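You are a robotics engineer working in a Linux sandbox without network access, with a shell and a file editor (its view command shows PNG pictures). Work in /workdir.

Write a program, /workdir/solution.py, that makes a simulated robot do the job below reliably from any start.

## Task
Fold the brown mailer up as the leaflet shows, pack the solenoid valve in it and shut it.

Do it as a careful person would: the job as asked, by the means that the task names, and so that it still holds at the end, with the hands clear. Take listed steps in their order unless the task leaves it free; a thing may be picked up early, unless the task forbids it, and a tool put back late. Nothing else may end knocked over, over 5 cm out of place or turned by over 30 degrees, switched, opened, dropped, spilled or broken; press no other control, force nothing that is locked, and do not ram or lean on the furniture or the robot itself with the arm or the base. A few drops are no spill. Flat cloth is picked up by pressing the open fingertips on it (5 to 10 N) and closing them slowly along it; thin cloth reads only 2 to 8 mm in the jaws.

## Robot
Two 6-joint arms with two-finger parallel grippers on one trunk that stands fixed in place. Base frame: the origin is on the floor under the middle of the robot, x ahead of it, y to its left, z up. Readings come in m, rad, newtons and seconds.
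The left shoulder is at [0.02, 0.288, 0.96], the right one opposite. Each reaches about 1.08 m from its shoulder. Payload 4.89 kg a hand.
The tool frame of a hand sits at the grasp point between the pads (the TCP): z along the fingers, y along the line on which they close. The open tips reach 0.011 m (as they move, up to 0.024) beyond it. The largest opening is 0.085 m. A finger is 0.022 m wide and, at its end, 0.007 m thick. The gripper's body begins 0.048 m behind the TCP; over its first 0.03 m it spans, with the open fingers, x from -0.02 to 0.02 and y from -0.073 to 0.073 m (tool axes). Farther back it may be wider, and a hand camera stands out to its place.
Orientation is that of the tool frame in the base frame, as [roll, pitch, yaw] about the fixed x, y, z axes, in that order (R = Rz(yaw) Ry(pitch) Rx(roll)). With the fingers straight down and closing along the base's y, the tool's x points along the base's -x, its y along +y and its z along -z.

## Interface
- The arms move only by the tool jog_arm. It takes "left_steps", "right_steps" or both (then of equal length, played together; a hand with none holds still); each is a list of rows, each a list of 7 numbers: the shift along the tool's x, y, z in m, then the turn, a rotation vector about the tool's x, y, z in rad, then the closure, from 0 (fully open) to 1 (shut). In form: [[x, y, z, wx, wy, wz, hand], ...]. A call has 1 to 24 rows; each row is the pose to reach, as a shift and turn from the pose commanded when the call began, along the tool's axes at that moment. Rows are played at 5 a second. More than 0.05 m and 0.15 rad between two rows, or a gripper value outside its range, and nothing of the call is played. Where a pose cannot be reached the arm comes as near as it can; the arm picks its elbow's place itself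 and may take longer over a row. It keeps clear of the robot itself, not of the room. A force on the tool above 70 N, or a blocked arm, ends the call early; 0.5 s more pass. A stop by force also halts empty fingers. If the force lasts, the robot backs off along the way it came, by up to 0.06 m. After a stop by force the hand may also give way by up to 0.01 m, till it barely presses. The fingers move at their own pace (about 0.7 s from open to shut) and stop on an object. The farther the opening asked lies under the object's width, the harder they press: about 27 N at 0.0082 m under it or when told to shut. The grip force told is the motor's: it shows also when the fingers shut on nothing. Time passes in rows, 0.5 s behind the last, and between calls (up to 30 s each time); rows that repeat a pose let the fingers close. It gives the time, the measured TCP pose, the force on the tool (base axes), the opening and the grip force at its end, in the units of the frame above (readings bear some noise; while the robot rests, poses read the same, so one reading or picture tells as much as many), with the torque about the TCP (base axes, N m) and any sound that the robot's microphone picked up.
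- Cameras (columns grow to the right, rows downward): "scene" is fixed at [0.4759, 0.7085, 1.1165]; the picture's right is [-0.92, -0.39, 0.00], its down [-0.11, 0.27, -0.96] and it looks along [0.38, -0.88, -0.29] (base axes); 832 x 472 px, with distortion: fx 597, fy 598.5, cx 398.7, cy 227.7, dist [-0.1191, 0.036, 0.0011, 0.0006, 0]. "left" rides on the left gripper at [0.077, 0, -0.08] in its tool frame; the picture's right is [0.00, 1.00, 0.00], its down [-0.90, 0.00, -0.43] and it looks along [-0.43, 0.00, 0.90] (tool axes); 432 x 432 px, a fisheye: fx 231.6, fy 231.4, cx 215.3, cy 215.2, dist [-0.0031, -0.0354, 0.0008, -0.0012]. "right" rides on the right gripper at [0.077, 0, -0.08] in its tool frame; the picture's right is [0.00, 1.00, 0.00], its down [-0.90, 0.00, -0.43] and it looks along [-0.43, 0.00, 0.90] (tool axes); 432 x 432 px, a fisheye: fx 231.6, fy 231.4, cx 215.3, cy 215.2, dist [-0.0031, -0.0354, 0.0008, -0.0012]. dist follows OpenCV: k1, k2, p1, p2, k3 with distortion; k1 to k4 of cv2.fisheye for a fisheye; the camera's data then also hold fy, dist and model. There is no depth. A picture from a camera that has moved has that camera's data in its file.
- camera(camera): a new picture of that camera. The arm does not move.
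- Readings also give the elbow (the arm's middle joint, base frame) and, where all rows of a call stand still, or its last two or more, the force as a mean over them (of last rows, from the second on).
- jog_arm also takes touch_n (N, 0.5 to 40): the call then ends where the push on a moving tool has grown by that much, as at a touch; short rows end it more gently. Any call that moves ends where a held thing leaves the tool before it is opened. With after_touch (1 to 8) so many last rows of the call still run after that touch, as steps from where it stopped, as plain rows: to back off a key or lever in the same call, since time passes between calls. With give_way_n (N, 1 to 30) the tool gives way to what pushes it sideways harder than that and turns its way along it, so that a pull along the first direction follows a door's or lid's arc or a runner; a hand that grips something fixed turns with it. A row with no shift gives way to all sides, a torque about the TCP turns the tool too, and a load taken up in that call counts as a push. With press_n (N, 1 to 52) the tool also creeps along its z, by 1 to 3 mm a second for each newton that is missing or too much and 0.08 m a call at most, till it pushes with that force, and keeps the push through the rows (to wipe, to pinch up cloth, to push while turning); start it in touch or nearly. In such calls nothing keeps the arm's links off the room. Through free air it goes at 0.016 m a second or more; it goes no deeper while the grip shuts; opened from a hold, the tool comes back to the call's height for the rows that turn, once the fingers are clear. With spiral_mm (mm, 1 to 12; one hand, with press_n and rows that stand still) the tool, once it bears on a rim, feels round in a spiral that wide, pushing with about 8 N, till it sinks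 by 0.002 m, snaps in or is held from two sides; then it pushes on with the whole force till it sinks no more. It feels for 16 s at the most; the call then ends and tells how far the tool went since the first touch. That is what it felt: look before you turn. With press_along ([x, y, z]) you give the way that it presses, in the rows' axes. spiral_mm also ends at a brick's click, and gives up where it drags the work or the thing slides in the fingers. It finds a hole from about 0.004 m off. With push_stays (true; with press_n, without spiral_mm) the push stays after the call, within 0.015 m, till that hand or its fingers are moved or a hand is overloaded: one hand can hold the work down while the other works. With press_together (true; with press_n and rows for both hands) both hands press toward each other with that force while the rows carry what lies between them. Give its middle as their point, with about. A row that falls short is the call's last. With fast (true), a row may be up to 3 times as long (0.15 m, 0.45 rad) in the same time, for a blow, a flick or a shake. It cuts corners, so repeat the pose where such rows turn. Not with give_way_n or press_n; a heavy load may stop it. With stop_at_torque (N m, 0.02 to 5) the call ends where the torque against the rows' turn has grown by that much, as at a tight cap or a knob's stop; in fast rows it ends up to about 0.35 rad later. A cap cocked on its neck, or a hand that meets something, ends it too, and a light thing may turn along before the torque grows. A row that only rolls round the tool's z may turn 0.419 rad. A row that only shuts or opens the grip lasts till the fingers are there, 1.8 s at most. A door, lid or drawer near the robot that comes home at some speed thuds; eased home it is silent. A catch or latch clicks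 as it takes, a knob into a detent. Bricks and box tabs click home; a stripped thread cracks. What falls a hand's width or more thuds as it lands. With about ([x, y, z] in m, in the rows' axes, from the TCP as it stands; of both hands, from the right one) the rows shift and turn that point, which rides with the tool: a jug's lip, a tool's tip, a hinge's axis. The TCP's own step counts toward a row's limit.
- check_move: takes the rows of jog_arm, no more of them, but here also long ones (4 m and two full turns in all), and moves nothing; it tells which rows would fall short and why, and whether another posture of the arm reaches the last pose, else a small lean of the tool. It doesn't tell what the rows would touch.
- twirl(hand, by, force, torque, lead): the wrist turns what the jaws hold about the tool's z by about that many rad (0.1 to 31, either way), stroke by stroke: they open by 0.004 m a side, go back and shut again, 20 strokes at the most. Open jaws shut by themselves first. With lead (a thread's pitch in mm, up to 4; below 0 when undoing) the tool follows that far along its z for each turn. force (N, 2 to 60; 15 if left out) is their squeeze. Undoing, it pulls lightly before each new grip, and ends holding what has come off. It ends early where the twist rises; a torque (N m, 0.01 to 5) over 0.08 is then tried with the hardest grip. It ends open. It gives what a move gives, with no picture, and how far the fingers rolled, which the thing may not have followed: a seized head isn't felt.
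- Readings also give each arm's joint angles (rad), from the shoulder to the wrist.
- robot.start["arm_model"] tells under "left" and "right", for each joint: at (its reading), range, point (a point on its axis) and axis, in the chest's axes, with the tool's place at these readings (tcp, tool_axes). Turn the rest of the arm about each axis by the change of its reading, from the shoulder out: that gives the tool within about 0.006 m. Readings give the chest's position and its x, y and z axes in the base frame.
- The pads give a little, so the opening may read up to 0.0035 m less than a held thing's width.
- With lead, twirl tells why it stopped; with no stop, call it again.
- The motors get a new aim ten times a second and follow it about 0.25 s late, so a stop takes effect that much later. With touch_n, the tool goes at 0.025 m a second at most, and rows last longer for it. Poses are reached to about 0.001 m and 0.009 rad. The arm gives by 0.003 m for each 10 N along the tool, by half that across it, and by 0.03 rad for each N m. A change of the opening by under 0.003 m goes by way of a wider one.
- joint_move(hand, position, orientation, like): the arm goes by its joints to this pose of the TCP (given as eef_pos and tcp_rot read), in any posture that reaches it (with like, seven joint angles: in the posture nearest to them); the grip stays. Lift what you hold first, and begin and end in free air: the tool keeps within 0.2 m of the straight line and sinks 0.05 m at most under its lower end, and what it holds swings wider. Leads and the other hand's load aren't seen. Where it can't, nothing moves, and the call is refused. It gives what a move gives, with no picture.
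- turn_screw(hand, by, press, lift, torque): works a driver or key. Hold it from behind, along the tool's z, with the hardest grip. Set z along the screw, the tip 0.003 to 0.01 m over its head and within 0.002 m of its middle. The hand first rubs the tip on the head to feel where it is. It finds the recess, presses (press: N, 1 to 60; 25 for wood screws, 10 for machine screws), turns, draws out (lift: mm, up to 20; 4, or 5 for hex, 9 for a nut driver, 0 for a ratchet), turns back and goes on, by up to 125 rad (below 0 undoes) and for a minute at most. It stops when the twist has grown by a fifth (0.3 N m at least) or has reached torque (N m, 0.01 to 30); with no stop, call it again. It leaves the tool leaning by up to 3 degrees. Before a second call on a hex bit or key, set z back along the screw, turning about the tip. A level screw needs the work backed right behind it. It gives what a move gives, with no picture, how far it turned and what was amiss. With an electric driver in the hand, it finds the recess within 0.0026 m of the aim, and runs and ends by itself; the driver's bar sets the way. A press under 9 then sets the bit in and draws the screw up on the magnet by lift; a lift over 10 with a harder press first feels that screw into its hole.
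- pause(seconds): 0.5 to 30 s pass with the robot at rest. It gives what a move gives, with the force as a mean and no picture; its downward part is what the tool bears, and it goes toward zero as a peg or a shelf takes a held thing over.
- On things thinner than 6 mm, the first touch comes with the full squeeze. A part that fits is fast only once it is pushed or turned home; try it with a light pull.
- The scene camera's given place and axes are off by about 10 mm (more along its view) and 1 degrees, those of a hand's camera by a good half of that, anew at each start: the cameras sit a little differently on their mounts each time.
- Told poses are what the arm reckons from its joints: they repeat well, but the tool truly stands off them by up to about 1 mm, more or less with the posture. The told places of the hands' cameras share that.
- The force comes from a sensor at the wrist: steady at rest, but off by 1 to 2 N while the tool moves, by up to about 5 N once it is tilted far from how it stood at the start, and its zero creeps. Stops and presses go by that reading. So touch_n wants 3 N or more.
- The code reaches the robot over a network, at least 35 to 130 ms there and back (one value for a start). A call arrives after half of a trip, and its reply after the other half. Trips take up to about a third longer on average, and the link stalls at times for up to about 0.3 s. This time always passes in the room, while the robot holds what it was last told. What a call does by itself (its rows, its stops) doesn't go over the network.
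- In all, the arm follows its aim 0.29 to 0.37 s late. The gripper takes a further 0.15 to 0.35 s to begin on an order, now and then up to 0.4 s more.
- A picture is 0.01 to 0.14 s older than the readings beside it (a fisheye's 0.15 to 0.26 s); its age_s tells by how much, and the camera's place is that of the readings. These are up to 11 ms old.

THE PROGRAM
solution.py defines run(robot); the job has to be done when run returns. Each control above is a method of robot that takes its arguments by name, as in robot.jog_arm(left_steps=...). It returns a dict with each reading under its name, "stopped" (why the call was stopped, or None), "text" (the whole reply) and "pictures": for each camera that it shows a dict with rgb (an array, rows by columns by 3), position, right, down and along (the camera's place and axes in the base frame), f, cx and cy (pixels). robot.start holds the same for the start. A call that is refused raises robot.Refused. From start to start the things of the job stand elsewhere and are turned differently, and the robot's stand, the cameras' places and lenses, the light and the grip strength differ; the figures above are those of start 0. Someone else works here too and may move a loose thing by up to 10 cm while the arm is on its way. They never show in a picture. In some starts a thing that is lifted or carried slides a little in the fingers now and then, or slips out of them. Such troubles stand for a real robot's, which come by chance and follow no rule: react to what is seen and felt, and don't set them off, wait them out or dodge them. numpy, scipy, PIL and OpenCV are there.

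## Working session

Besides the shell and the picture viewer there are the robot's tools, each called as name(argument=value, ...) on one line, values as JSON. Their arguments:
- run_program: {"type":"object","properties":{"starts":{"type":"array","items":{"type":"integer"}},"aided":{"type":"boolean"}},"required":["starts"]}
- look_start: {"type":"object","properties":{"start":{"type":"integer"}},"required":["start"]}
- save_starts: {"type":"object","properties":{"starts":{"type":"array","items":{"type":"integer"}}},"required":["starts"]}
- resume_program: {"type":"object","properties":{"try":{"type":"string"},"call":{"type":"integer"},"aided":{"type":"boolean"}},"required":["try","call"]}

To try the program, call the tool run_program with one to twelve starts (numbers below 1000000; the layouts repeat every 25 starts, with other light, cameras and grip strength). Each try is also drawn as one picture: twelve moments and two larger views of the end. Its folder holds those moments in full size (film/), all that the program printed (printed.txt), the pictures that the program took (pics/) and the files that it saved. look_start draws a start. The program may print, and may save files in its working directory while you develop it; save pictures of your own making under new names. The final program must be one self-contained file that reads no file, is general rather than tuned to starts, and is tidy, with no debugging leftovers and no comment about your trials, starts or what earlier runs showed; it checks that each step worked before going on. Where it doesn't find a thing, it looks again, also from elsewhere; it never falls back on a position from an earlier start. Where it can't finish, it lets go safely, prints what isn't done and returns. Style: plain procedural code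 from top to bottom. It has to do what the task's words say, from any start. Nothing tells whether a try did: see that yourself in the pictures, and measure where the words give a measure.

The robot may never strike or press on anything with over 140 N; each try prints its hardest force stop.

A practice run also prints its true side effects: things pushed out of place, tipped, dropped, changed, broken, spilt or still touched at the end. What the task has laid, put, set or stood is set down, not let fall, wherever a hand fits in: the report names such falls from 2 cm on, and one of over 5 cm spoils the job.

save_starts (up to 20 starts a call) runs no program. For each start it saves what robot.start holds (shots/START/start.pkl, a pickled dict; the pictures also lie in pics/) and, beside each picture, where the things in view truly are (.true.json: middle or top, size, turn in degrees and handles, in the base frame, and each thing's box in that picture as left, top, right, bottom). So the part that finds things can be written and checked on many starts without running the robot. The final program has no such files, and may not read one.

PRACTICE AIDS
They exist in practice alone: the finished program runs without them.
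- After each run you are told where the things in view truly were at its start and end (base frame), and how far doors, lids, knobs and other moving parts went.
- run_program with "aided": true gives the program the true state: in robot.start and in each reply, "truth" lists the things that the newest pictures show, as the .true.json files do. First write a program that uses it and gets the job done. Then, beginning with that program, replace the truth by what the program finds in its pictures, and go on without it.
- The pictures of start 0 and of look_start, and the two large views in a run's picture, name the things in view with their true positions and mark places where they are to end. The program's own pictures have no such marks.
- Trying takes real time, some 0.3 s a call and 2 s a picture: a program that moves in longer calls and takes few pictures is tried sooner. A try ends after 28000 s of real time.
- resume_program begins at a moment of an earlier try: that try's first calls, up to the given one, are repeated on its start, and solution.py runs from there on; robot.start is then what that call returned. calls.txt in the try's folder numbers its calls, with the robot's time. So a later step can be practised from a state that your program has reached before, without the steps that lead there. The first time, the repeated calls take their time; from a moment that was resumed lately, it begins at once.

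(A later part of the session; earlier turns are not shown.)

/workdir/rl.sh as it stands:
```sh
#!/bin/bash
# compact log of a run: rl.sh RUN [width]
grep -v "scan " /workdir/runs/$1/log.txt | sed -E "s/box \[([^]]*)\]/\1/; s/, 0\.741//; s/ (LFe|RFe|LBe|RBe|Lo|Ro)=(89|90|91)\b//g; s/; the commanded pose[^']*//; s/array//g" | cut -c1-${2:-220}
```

run_program(starts=[100,104,107,111,115,122], aided=true)

```text
start 100: the program ran to its end; ended at 473 s after 225 calls; force stops 0; side effects: none; picture: runs/050_start100/film.png
truly, at the start (base frame, m): brown mailer middle [0.759, 0.009, 0.741], turned -111.0 degrees; solenoid valve middle [0.726, -0.235, 0.753], turned 26.0 degrees; brown mailer inside top [0.762, 0.008, 0.743], turned -111.0 degrees; brown mailer left front ear middle [0.725, 0.144, 0.741], turned to -0.0 degrees (shut 90.0, open 0.0); brown mailer front wall middle [0.683, 0.039, 0.741], turned to 0.0 degrees (shut 90.0, open 0.0); brown mailer left wall top middle [0.814, 0.151, 0.741], turned to 0.0 degrees (shut 90.0, open 0.0); brown mailer left inner wall middle [0.825, 0.179, 0.741], turned to 0.0 degrees (shut 90.0, open 0.0); brown mailer left outer wall middle [0.803, 0.122, 0.741], turned to -0.0 degrees (shut 90.0, open 0.0); brown mailer right front ear middle [0.643, -0.067, 0.741], turned to -0.0 degrees (shut 90.0, open 0.0); brown mailer left back ear middle [0.875, 0.086, 0.741], turned to 0.0 degrees (shut 90.0, open 0.0); brown mailer back wall middle [0.835, -0.02, 0.741], turned to -0.0 degrees (shut 90.0, open 0.0); brown mailer right inner wall middle [0.693, -0.16, 0.741], turned to 0.0 degrees (shut 90.0, open 0.0); brown mailer right outer wall middle [0.715, -0.103, 0.741], turned to -0.0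 degrees (shut 90.0, open 0.0); brown mailer right wall top middle [0.704, -0.132, 0.741], turned to 0.0 degrees (shut 90.0, open 0.0)
truly, at the end (base frame, m): brown mailer right wall top middle [0.65, -0.086, 0.797], turned to 88.2 degrees (shut 90.0, open 0.0); brown mailer left wall top middle [0.646, 0.094, 0.796], turned to 90.5 degrees (shut 90.0, open 0.0); brown mailer right outer wall middle [0.651, -0.09, 0.769], turned to 89.5 degrees (shut 90.0, open 0.0); brown mailer left outer wall middle [0.646, 0.097, 0.769], turned to 89.5 degrees (shut 90.0, open 0.0); brown mailer right inner wall middle [0.65, -0.083, 0.77], turned to 91.0 degrees (shut 90.0, open 0.0); brown mailer left inner wall middle [0.646, 0.09, 0.769], turned to 88.7 degrees (shut 90.0, open 0.0); brown mailer lid middle [0.649, 0.004, 0.794], turned to 91.1 degrees (shut 90.0, open 0.0); brown mailer front wall middle [0.593, 0.002, 0.769], turned to 88.3 degrees (shut 90.0, open 0.0)
truly, parts that move: brown mailer left front ear turns from 90 (shut) to 0 (open) degrees: -0 at the start, -0 to 157.4 on the way, 89.4 at the end; brown mailer front wall turns from 90 (shut) to 0 (open) degrees: 0 at the start, -1 to 134.1 on the way, 88.3 at the end; brown mailer left wall top turns from 90 (shut) to 0 (open) degrees: 0 at the start, 0 to 99.3 on the way, 90.5 at the end; brown mailer left inner wall turns from 90 (shut) to 0 (open) degrees: 0 at the start, 0 to 102.8 on the way, 88.7 at the end; brown mailer left outer wall turns from 90 (shut) to 0 (open) degrees: -0 at the start, -0 to 90.5 on the way, 89.5 at the end; brown mailer right front ear turns from 90 (shut) to 0 (open) degrees: -0 at the start, -0.1 to 158.1 on the way, 89.4 at the end; brown mailer left back ear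 turns from 90 (shut) to 0 (open) degrees: 0 at the start, -1.5 to 153 on the way, 89.5 at the end; brown mailer back wall turns from 90 (shut) to 0 (open) degrees: -0 at the start, -0.6 to 135.1 on the way, 91.4 at the end
The mailer is folded, packed and shut.

start 104: the program ran to its end; ended at 478 s after 237 calls; force stops 0; side effects: none; picture: runs/050_start104/film.png
truly, at the start (base frame, m): brown mailer middle [0.789, -0.03, 0.741], turned 35.0 degrees; solenoid valve middle [0.903, -0.323, 0.753], turned 88.0 degrees; brown mailer inside top [0.787, -0.027, 0.743], turned 35.0 degrees; brown mailer tuck flap middle [0.655, 0.165, 0.741], turned to -0.0 degrees (shut 90.0, open 0.0); brown mailer left lid wing middle [0.613, 0.046, 0.741], turned to 0.0 degrees (shut 90.0, open 0.0); brown mailer lid middle [0.698, 0.103, 0.741], turned to -0.0 degrees (shut 90.0, open 0.0); brown mailer back wall middle [0.743, 0.037, 0.741], turned to -0.0 degrees (shut 90.0, open 0.0); brown mailer left back ear middle [0.651, -0.029, 0.741], turned to 0.0 degrees (shut 90.0, open 0.0); brown mailer right lid wing middle [0.781, 0.161, 0.741], turned to 0.0 degrees (shut 90.0, open 0.0); brown mailer left inner wall middle [0.639, -0.134, 0.741], turned to 0.0 degrees (shut 90.0, open 0.0); brown mailer right back ear middle [0.838, 0.1, 0.741], turned to 0.0 degrees (shut 90.0, open 0.0); brown mailer left wall top middle [0.664, -0.116, 0.741], turned to 0.0 degrees (shut 90.0, open 0.0); brown mailer left outer wall middle [0.69, -0.099, 0.741], turned to -0.0 degrees (shut 90.0, open 0.0); brown mailer left front ear middle [0.741, -0.161, 0.741], turned to -0.0 degrees (shut 90.0, open 0.0); brown mailer right outer wall middle [0.889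, 0.038, 0.741], turned to -0.0 degrees (shut 90.0, open 0.0); brown mailer right wall top middle [0.915, 0.056, 0.741], turned to 0.0 degrees (shut 90.0, open 0.0)
truly, at the end (base frame, m): brown mailer left wall top middle [0.703, 0.093, 0.797], turned to 90.0 degrees (shut 90.0, open 0.0); brown mailer right wall top middle [0.706, -0.088, 0.797], turned to 88.0 degrees (shut 90.0, open 0.0); brown mailer left outer wall middle [0.703, 0.096, 0.769], turned to 89.5 degrees (shut 90.0, open 0.0); brown mailer right outer wall middle [0.706, -0.091, 0.769], turned to 89.5 degrees (shut 90.0, open 0.0); brown mailer left inner wall middle [0.703, 0.089, 0.77], turned to 89.2 degrees (shut 90.0, open 0.0); brown mailer right inner wall middle [0.705, -0.084, 0.77], turned to 91.3 degrees (shut 90.0, open 0.0); brown mailer lid middle [0.704, 0.002, 0.794], turned to 91.1 degrees (shut 90.0, open 0.0); brown mailer front wall middle [0.649, 0.002, 0.769], turned to 87.2 degrees (shut 90.0, open 0.0); brown mailer tuck flap middle [0.653, 0.002, 0.768], turned to 88.4 degrees (shut 90.0, open 0.0)
truly, parts that move: brown mailer tuck flap turns from 90 (shut) to 0 (open) degrees: -0 at the start, -1 to 109.4 on the way, 88.4 at the end; brown mailer left lid wing turns from 90 (shut) to 0 (open) degrees: 0 at the start, -1.2 to 164.2 on the way, 95 at the end; brown mailer lid turns from 90 (shut) to 0 (open) degrees: -0 at the start, -11.6 to 91.2 on the way, 91.1 at the end; brown mailer back wall turns from 90 (shut) to 0 (open) degrees: -0 at the start, -0.5 to 135 on the way, 91.4 at the end; brown mailer left back ear turns from 90 (shut) to 0 (open) degrees: 0 at the start, -1.3 to 153.3 on the way, 89.5 at the end; brown mailer right lid wing turns from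 90 (shut) to 0 (open) degrees: 0 at the start, -0.3 to 163 on the way, 95.2 at the end; brown mailer left inner wall turns from 90 (shut) to 0 (open) degrees: 0 at the start, 0 to 107.8 on the way, 89.2 at the end; brown mailer right back ear turns from 90 (shut) to 0 (open) degrees: 0 at the start, -1.3 to 153.9 on the way, 89.5 at the end
The mailer is folded, packed and shut.

start 107: the program ran to its end; ended at 445 s after 213 calls; force stops 0; side effects: none; picture: runs/050_start107/film.png
truly, at the start (base frame, m): brown mailer middle [0.755, -0.081, 0.741], turned -88.0 degrees; solenoid valve middle [0.885, -0.391, 0.753], turned -27.0 degrees; brown mailer inside top [0.759, -0.081, 0.743], turned -88.0 degrees; brown mailer left front ear middle [0.67, 0.029, 0.741], turned to -0.0 degrees (shut 90.0, open 0.0); brown mailer left inner wall middle [0.747, 0.101, 0.741], turned to 0.0 degrees (shut 90.0, open 0.0); brown mailer left wall top middle [0.748, 0.071, 0.741], turned to 0.0 degrees (shut 90.0, open 0.0); brown mailer left outer wall middle [0.75, 0.04, 0.741], turned to -0.0 degrees (shut 90.0, open 0.0); brown mailer front wall middle [0.674, -0.084, 0.741], turned to 0.0 degrees (shut 90.0, open 0.0); brown mailer right front ear middle [0.68, -0.198, 0.741], turned to -0.0 degrees (shut 90.0, open 0.0); brown mailer right inner wall middle [0.763, -0.263, 0.741], turned to 0.0 degrees (shut 90.0, open 0.0); brown mailer right wall top middle [0.761, -0.232, 0.741], turned to 0.0 degrees (shut 90.0, open 0.0); brown mailer left back ear middle [0.83, 0.036, 0.741], turned to 0.0 degrees (shut 90.0, open 0.0); brown mailer right outer wall middle [0.76, -0.202, 0.741], turned to -0.0 degrees (shut 90.0, open 0.0);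 brown mailer back wall middle [0.836, -0.077, 0.741], turned to -0.0 degrees (shut 90.0, open 0.0)
truly, at the end (base frame, m): brown mailer right wall top middle [0.707, -0.08, 0.797], turned to 87.5 degrees (shut 90.0, open 0.0); brown mailer left wall top middle [0.698, 0.1, 0.797], turned to 90.5 degrees (shut 90.0, open 0.0); brown mailer right outer wall middle [0.707, -0.083, 0.769], turned to 89.5 degrees (shut 90.0, open 0.0); brown mailer left outer wall middle [0.698, 0.104, 0.769], turned to 89.5 degrees (shut 90.0, open 0.0); brown mailer right inner wall middle [0.706, -0.076, 0.77], turned to 91.7 degrees (shut 90.0, open 0.0); brown mailer left inner wall middle [0.698, 0.097, 0.769], turned to 88.8 degrees (shut 90.0, open 0.0); brown mailer lid middle [0.703, 0.01, 0.794], turned to 91.1 degrees (shut 90.0, open 0.0); brown mailer front wall middle [0.648, 0.008, 0.769], turned to 89.0 degrees (shut 90.0, open 0.0)
truly, parts that move: brown mailer left front ear turns from 90 (shut) to 0 (open) degrees: -0 at the start, -0.9 to 157.5 on the way, 89.5 at the end; brown mailer left inner wall turns from 90 (shut) to 0 (open) degrees: 0 at the start, 0 to 107.9 on the way, 88.8 at the end; brown mailer left wall top turns from 90 (shut) to 0 (open) degrees: 0 at the start, 0 to 99.2 on the way, 90.5 at the end; brown mailer left outer wall turns from 90 (shut) to 0 (open) degrees: -0 at the start, -0 to 90.5 on the way, 89.5 at the end; brown mailer front wall turns from 90 (shut) to 0 (open) degrees: 0 at the start, -0.9 to 134.7 on the way, 89 at the end; brown mailer right front ear turns from 90 (shut) to 0 (open) degrees: -0 at the start, -0.9 to 159.5 on the way, 89.5 at the end; brown mailer right inner wall turns from 90 (shut) to 0 (open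) degrees: 0 at the start, 0 to 108.9 on the way, 91.7 at the end; brown mailer right wall top turns from 90 (shut) to 0 (open) degrees: 0 at the start, 0 to 99.1 on the way, 87.5 at the end
The mailer is folded, packed and shut.

start 111: the program ran to its end; ended at 323 s after 165 calls; force stops 2, the hardest at 95 N; side effects: none; picture: runs/050_start111/film.png
truly, at the start (base frame, m): brown mailer middle [0.838, 0.088, 0.741], turned 56.0 degrees; solenoid valve middle [0.88, -0.205, 0.753], turned 122.0 degrees; brown mailer inside top [0.834, 0.09, 0.743], turned 56.0 degrees; brown mailer tuck flap middle [0.641, 0.221, 0.741], turned to -0.0 degrees (shut 90.0, open 0.0); brown mailer left lid wing middle [0.646, 0.095, 0.741], turned to 0.0 degrees (shut 90.0, open 0.0); brown mailer lid middle [0.704, 0.179, 0.741], turned to -0.0 degrees (shut 90.0, open 0.0); brown mailer left inner wall middle [0.735, -0.063, 0.741], turned to 0.0 degrees (shut 90.0, open 0.0); brown mailer right lid wing middle [0.761, 0.263, 0.741], turned to 0.0 degrees (shut 90.0, open 0.0); brown mailer left wall top middle [0.752, -0.038, 0.741], turned to 0.0 degrees (shut 90.0, open 0.0); brown mailer left back ear middle [0.708, 0.039, 0.741], turned to 0.0 degrees (shut 90.0, open 0.0); brown mailer back wall middle [0.77, 0.134, 0.741], turned to -0.0 degrees (shut 90.0, open 0.0); brown mailer left outer wall middle [0.77, -0.012, 0.741], turned to -0.0 degrees (shut 90.0, open 0.0); brown mailer left front ear middle [0.84, -0.051, 0.741], turned to -0.0 degrees (shut 90.0, open 0.0)
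truly, at the end (base frame, m): brown mailer middle [0.627, -0.161, 0.741], turned -84.0 degrees; solenoid valve middle [0.88, -0.205, 0.753], turned 122.0 degrees; brown mailer inside top [0.631, -0.161, 0.743], turned -84.0 degrees; brown mailer tuck flap middle [0.732, -0.15, 0.918], turned to 0.9 degrees (shut 90.0, open 0.0); brown mailer left lid wing middle [0.7, -0.051, 0.845], turned to 0.9 degrees (shut 90.0, open 0.0); brown mailer lid middle [0.711, -0.152, 0.845], turned to -0.6 degrees (shut 90.0, open 0.0); brown mailer left inner wall middle [0.61, -0.003, 0.801], turned to -0.8 degrees (shut 90.0, open 0.0); brown mailer left back ear middle [0.656, -0.067, 0.773], turned to 88.2 degrees (shut 90.0, open 0.0); brown mailer left wall top middle [0.612, -0.024, 0.779], turned to 5.5 degrees (shut 90.0, open 0.0); brown mailer left front ear middle [0.58, -0.076, 0.772], turned to 90.6 degrees (shut 90.0, open 0.0); brown mailer left outer wall middle [0.615, -0.047, 0.759], turned to 39.9 degrees (shut 90.0, open 0.0); brown mailer front wall middle [0.567, -0.168, 0.768], turned to 76.9 degrees (shut 90.0, open 0.0); brown mailer back wall middle [0.688, -0.155, 0.768], turned to 73.7 degrees (shut 90.0, open 0.0); brown mailer right lid wing middle [0.722, -0.254, 0.845], turned to -0.3 degrees (shut 90.0, open 0.0); brown mailer right front ear middle [0.599, -0.253, 0.772], turned to 93.5 degrees (shut 90.0, open 0.0); brown mailer right back ear middle [0.675, -0.248, 0.773], turned to 87.7 degrees (shut 90.0, open 0.0)
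truly, parts that move: brown mailer tuck flap turns from 90 (shut) to 0 (open) degrees: -0 at the start, -0 to 1 on the way, 0.9 at the end; brown mailer left lid wing turns from 90 (shut) to 0 (open) degrees: 0 at the start, 0 to 1.4 on the way, 0.9 at the end; brown mailer lid turns from 90 (shut) to 0 (open) degrees: -0 at the start, -10.6 to 5.1 on the way, -0.6 at the end; brown mailer left inner wall turns from 90 (shut) to 0 (open) degrees: 0 at the start, -0.8 to 12.9 on the way, -0.8 at the end; brown mailer right lid wing turns from 90 (shut) to 0 (open) degrees: 0 at the start, -0.3 to 0.8 on the way, -0.3 at the end; brown mailer left wall top turns from 90 (shut) to 0 (open) degrees: 0 at the start, 0 to 22.5 on the way, 5.5 at the end; brown mailer left back ear turns from 90 (shut) to 0 (open) degrees: 0 at the start, -1.8 to 151.9 on the way, 88.2 at the end; brown mailer back wall turns from 90 (shut) to 0 (open) degrees: -0 at the start, -0.6 to 135.3 on the way, 73.7 at the end
Not done: folding the mailer up, packing the valve, shutting the lid (an arm was stopped: stopped in row 14 (left hand): the force on the tool passed its limit at 95 N (the readings are from after the stop) (hand on the other arm); the commanded pose is now the measured one).

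start 115: the program ran to its end; ended at 517 s after 253 calls; force stops 0; side effects: none; picture: runs/050_start115/film.png
truly, at the start (base frame, m): brown mailer middle [0.848, -0.051, 0.741], turned 136.0 degrees; solenoid valve middle [0.919, -0.31, 0.753], turned 30.0 degrees; brown mailer inside top [0.846, -0.054, 0.743], turned 136.0 degrees; brown mailer right inner wall middle [0.718, 0.076, 0.741], turned to 0.0 degrees (shut 90.0, open 0.0); brown mailer right wall top middle [0.74, 0.055, 0.741], turned to 0.0 degrees (shut 90.0, open 0.0); brown mailer tuck flap middle [0.682, -0.221, 0.741], turned to -0.0 degrees (shut 90.0, open 0.0); brown mailer right outer wall middle [0.762, 0.034, 0.741], turned to -0.0 degrees (shut 90.0, open 0.0); brown mailer right back ear middle [0.711, -0.029, 0.741], turned to 0.0 degrees (shut 90.0, open 0.0); brown mailer right front ear middle [0.823, 0.086, 0.741], turned to -0.0 degrees (shut 90.0, open 0.0); brown mailer right lid wing middle [0.662, -0.096, 0.741], turned to 0.0 degrees (shut 90.0, open 0.0); brown mailer lid middle [0.736, -0.166, 0.741], turned to -0.0 degrees (shut 90.0, open 0.0); brown mailer left lid wing middle [0.808, -0.238, 0.741], turned to 0.0 degrees (shut 90.0, open 0.0); brown mailer back wall middle [0.791, -0.109, 0.741], turned to -0.0 degrees (shut 90.0, open 0.0); brown mailer front wall middle [0.905, 0.007, 0.741], turned to 0.0 degrees (shut 90.0, open 0.0)
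truly, at the end (base frame, m): brown mailer left wall top middle [0.756, 0.095, 0.797], turned to 90.1 degrees (shut 90.0, open 0.0); brown mailer right wall top middle [0.754, -0.086, 0.797], turned to 87.8 degrees (shut 90.0, open 0.0); brown mailer left outer wall middle [0.756, 0.098, 0.769], turned to 89.5 degrees (shut 90.0, open 0.0); brown mailer left lid wing middle [0.756, 0.085, 0.775], turned to 95.0 degrees (shut 90.0, open 0.0); brown mailer right outer wall middle [0.754, -0.089, 0.769], turned to 89.5 degrees (shut 90.0, open 0.0); brown mailer left inner wall middle [0.756, 0.091, 0.769], turned to 89.1 degrees (shut 90.0, open 0.0); brown mailer right inner wall middle [0.755, -0.082, 0.77], turned to 91.4 degrees (shut 90.0, open 0.0); brown mailer lid middle [0.756, 0.005, 0.795], turned to 90.7 degrees (shut 90.0, open 0.0); brown mailer front wall middle [0.7, 0.005, 0.769], turned to 87.6 degrees (shut 90.0, open 0.0); brown mailer tuck flap middle [0.704, 0.005, 0.769], turned to 88.8 degrees (shut 90.0, open 0.0); brown mailer back wall middle [0.809, 0.004, 0.769], turned to 91.4 degrees (shut 90.0, open 0.0)
truly, parts that move: brown mailer right inner wall turns from 90 (shut) to 0 (open) degrees: 0 at the start, -0.1 to 107.9 on the way, 91.4 at the end; brown mailer right wall top turns from 90 (shut) to 0 (open) degrees: 0 at the start, 0 to 99.3 on the way, 87.8 at the end; brown mailer tuck flap turns from 90 (shut) to 0 (open) degrees: -0 at the start, -0.8 to 111.9 on the way, 88.8 at the end; brown mailer right outer wall turns from 90 (shut) to 0 (open) degrees: -0 at the start, -0 to 90.5 on the way, 89.5 at the end; brown mailer right back ear turns from 90 (shut) to 0 (open) degrees: 0 at the start, -0.8 to 152.4 on the way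, 89.5 at the end; brown mailer right front ear turns from 90 (shut) to 0 (open) degrees: -0 at the start, -0 to 158 on the way, 89.4 at the end; brown mailer right lid wing turns from 90 (shut) to 0 (open) degrees: 0 at the start, -0.4 to 162.6 on the way, 94.3 at the end; brown mailer lid turns from 90 (shut) to 0 (open) degrees: -0 at the start, -11.1 to 90.7 on the way, 90.7 at the end
The mailer is folded, packed and shut.

start 122: the program ran to its end; ended at 482 s after 239 calls; force stops 0; side effects: none; picture: runs/050_start122/film.png
truly, at the start (base frame, m): brown mailer middle [0.784, -0.099, 0.741], turned -24.0 degrees; solenoid valve middle [0.823, -0.304, 0.753], turned 131.0 degrees; brown mailer inside top [0.786, -0.096, 0.743], turned -24.0 degrees; brown mailer left inner wall middle [0.618, -0.025, 0.741], turned to 0.0 degrees (shut 90.0, open 0.0); brown mailer left wall top middle [0.646, -0.038, 0.741], turned to 0.0 degrees (shut 90.0, open 0.0); brown mailer left back ear middle [0.713, 0.02, 0.741], turned to 0.0 degrees (shut 90.0, open 0.0); brown mailer left outer wall middle [0.674, -0.05, 0.741], turned to -0.0 degrees (shut 90.0, open 0.0); brown mailer left lid wing middle [0.757, 0.09, 0.741], turned to 0.0 degrees (shut 90.0, open 0.0); brown mailer left front ear middle [0.648, -0.126, 0.741], turned to -0.0 degrees (shut 90.0, open 0.0); brown mailer front wall middle [0.751, -0.174, 0.741], turned to 0.0 degrees (shut 90.0, open 0.0); brown mailer back wall middle [0.818, -0.025, 0.741], turned to -0.0 degrees (shut 90.0, open 0.0); brown mailer lid middle [0.85, 0.048, 0.741], turned to -0.0 degrees (shut 90.0, open 0.0); brown mailer tuck flap middle [0.881, 0.118, 0.741], turned to -0.0 degrees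 (shut 90.0, open 0.0); brown mailer right front ear middle [0.855, -0.219, 0.741], turned to -0.0 degrees (shut 90.0, open 0.0)
truly, at the end (base frame, m): brown mailer right wall top middle [0.66, -0.089, 0.797], turned to 88.3 degrees (shut 90.0, open 0.0); brown mailer left wall top middle [0.653, 0.091, 0.797], turned to 89.9 degrees (shut 90.0, open 0.0); brown mailer right outer wall middle [0.66, -0.092, 0.769], turned to 89.5 degrees (shut 90.0, open 0.0); brown mailer left outer wall middle [0.653, 0.094, 0.769], turned to 89.5 degrees (shut 90.0, open 0.0); brown mailer right inner wall middle [0.66, -0.085, 0.77], turned to 90.9 degrees (shut 90.0, open 0.0); brown mailer left inner wall middle [0.653, 0.087, 0.77], turned to 89.4 degrees (shut 90.0, open 0.0); brown mailer lid middle [0.657, 0.001, 0.794], turned to 91.1 degrees (shut 90.0, open 0.0); brown mailer front wall middle [0.602, -0.001, 0.769], turned to 88.9 degrees (shut 90.0, open 0.0); brown mailer back wall middle [0.71, 0.003, 0.769], turned to 91.4 degrees (shut 90.0, open 0.0)
truly, parts that move: brown mailer left inner wall turns from 90 (shut) to 0 (open) degrees: 0 at the start, -0.1 to 108.8 on the way, 89.4 at the end; brown mailer left wall top turns from 90 (shut) to 0 (open) degrees: 0 at the start, -0.1 to 99.3 on the way, 89.9 at the end; brown mailer left back ear turns from 90 (shut) to 0 (open) degrees: 0 at the start, -0.4 to 152.1 on the way, 89.5 at the end; brown mailer left outer wall turns from 90 (shut) to 0 (open) degrees: -0 at the start, -0 to 90.5 on the way, 89.5 at the end; brown mailer left lid wing turns from 90 (shut) to 0 (open) degrees: 0 at the start, 0 to 163.2 on the way, 94.5 at the end; brown mailer left front ear turns from 90 (shut) to 0 (open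) degrees: -0 at the start, -1.3 to 155.5 on the way, 89.5 at the end; brown mailer front wall turns from 90 (shut) to 0 (open) degrees: 0 at the start, -0.9 to 135 on the way, 88.9 at the end; brown mailer back wall turns from 90 (shut) to 0 (open) degrees: -0 at the start, -0.6 to 134.4 on the way, 91.4 at the end
The mailer is folded, packed and shut.
```

```bash
cd /workdir && ./rl.sh 050_start111 260
```

```text
search 1.29 [182, 58]
[12 14s] == bearings at 0.258,0.087,55.6 err -1.1,-0.2,-0.2 [166, 214, 241, 270, 300, 204, 339, 372] 0.5800000000000002
valve score 0.89
valve room 0.075 48
search 1.72 [296, 323]
[15 18s] == slide at 0.258,0.087,55.6 err -1.1,-0.2,-0.3
[18 25s] dragged: 0.742, -0.039 y20  | l -64,61,6.2 F4,3,12 w0 | r -223,79,6.1 F5,-3,13 w0
search 1.80 [253, 243]
[22 29s] == slide at 0.160,-0.040,19.1 err -0.0,-0.2,0.2
[25 36s] dragged: 0.718, -0.055 y-3  | l 28,97,6.0 F-2,5,12 w0 | r -111,16,6.3 F4,-4,10 w0
search 1.74 [241, 233]
[29 39s] == slide at 0.137,-0.056,-3.2 err -1.1,-0.8,-0.2
[32 46s] dragged: 0.692, -0.048 y-28  | l 12,120,6.2 F-5,4,11 w0 | r -84,-7,6.1 F6,-4,13 w0
search 1.74 [247, 251]
[36 50s] == slide at 0.110,-0.049,-28.6 err -0.1,-1.1,-0.3
   ! 39 ['stopped in row 8 (left hand): the force on the tool passed its limit at 70 N (the readings are from after the '] ['l', ([-1.,  1.,  2.]), ([-0. , -0.1, -0.1])] ['r', ([ 1., -0.,  0.]), ([0. , 0.1, 0. ])]
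search 1.80 [222, 256]
[45 65s] == slide at 0.080,-0.030,-54.6 err 0.0,-0.0,0.1
[48 72s] dragged: 0.613, -0.003 y-94  | l -52,86,5.9 F-6,-1,12 w0 | r -10,-69,6.3 F6,2,14 w0
search 1.81 [187, 188]
[52 76s] == slide at 0.031,-0.003,-94.8 err 0.3,-1.1,0.1
[55 83s] dragged: 0.612, 0.0 y-88  | l -86,30,5.7 F0,4,12 w0 | r 72,57,5.8 F5,-5,13 w0
search 1.80 [180, 191]
[59 86s] == slide at 0.031,-0.000,-88.3 err 0.4,-0.6,-0.3
[62 93s] dragged: 0.61, 0.0 y-90  | l -79,47,5.7 F-2,-5,13 w0 | r 81,40,5.8 F-0,5,12 w0
search 1.81 [181, 185]
[66 97s] == slide at 0.028,0.001,-90.9 err -0.8,-1.8,-0.1
[68 103s] seesaw: 0.607, 0.0, 0.749 y-91 t14  | l -110,227,15.9 F-0,-5,1 w0 | r 0,-79,-2.8 F1,-0,2 w0
[70 107s] under: 0.608, 0.0, 0.744 y-91 t5  | l -66,228,13.0 F-1,-5,1 w0 | r 0,11,15.5 F0,-1,4 w0
[73 118s] back: 0.608, 0.0 y-91 B=135 | l -67,26,37.7 F-0,3,2 w0 | r 0,10,11.9 F1,-0,25 w0
[79 127s] == survey at 0.027,-0.000,-90.8 err 0.2,-0.6,0.1 B=77 [134, 143]
[83 141s] front: 0.609, 0.001 y-91 F=134 B=75 | l -40,-23,33.9 F-2,-2,7 w0 | r 33,20,4.5 F1,-3,31 w0
[89 151s] == survey at 0.028,-0.000,-91.3 err 0.1,0.1,-0.2 F=69 [134, 140]
[93 166s] ear: 0.609, 0.0 y-91 F=77 B=67 LBe=152 | l -64,37,23.9 F-1,-0,2 w0 | r 34,5,4.7 F-0,-4,25 w0
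[96 177s] ear: 0.609, 0.0 y-91 F=72 B=67 LFe=157 LBe=88 | l -64,-34,23.5 F-0,0,1 w0 | r 33,6,4.9 F-0,-3,25 w0
[102 184s] == survey at 0.029,-0.001,-91.4 err 0.6,-0.4,-0.3/91/88 [161, 140]
[106 198s] ear: 0.609, 0.0 y-91 F=73 B=69 LBe=88 RBe=152 | l -33,6,4.6 F0,-1,25 w0 | r 62,36,24.4 F1,-1,1 w0
[109 211s] ear: 0.609, 0.0 y-91 F=74 B=68 RFe=160 LBe=88 RBe=88 | l -33,7,4.5 F-1,-1,24 w0 | r 63,-35,23.9 F-0,1,0 w0
[115 218s] == survey at 0.028,0.000,-90.7 err 0.9,0.0,0.1/94/88 [151, 160]
[119 231s] side: 0.608, 0.001 y-93 F=76 B=68 RFe=93 LBe=88 RBe=88 Lo=87 | l -110,-35,46.4 F-3,-0,2 w0 | r 33,7,4.8 F-0,1,24 w0
[125 239s] == survey at 0.027,-0.000,-92.9 err 0.5,-0.9,-0.0 Lo=47/47 [147, 172]
[129 252s] side: 0.608, 0.0 y-90 F=76 B=68 RFe=93 LBe=88 Lo=46 Ro=88 | l -33,7,4.6 F-1,-1,24 w0 | r 109,-35,47.3 F2,0,1 w0
[135 260s] == survey at 0.027,-0.000,-90.5 err 0.4,-0.8,-0.4 Ro=48/48 [160, 168]
[141 273s] ears held: 0.608, 0.0 y-90 F=93 B=90 lid=-9 RFe=92 Ro=48 | r 89,2,37.2 F0,-2,16 w21
[148 288s] eased: 0.608, -0.007 y-90 F=86 LFe=95 RFe=96 Lt=19 Li=9 Ro=47 | l -94,0,74.6 F-2,-2,2 w48 | r 90,1,40.7 F0,-1,4 w20
[149 291s] rolled: 0.626, -0.161 y-84 F=77 B=74 RFe=94 LBe=88 RBe=88 Lo=30 Lt=6 Ro=45 | l -73,0,22.9 F-1,1,2 w48 | r 90,1,39.5 F1,-0,-0 w20
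[150 295s] squeezed: 0.627, -0.161 y-84 F=77 B=74 RFe=94 LBe=88 RBe=88 Lo=40 Lt=6 Ro=45 | l -88,0,11.4 F0,1,0 w4 | r 90,1,39.5 F1,-1,0 w20
[152 301s] released: 0.627, -0.161 y-84 F=77 B=74 RFe=94 LBe=88 RBe=88 Lo=40 Lt=6 Ro=45 | l -89,0,89.7 F0,0,0 w0 | r 90,1,39.5 F1,0,0 w20
[155 306s] roof: 0.627, -0.161 y-84 F=77 B=74 RFe=94 LBe=88 RBe=88 Lo=40 Lt=6 Ro=45 | l -89,1,4.3 F0,1,0 w0 | r 90,1,39.4 F0,0,-0 w20
search 1.08 [167, 80]
   ! 162 ['left hand out of reach, approached as far as the arm can: row 14 (row 14: the arm would meet the other arm; sh', 'stopped in row 14 (left hand): the force on the tool passed its limit at 95 N (the readings are from after the'] ['l', ([ 1., 12., -2.]
```

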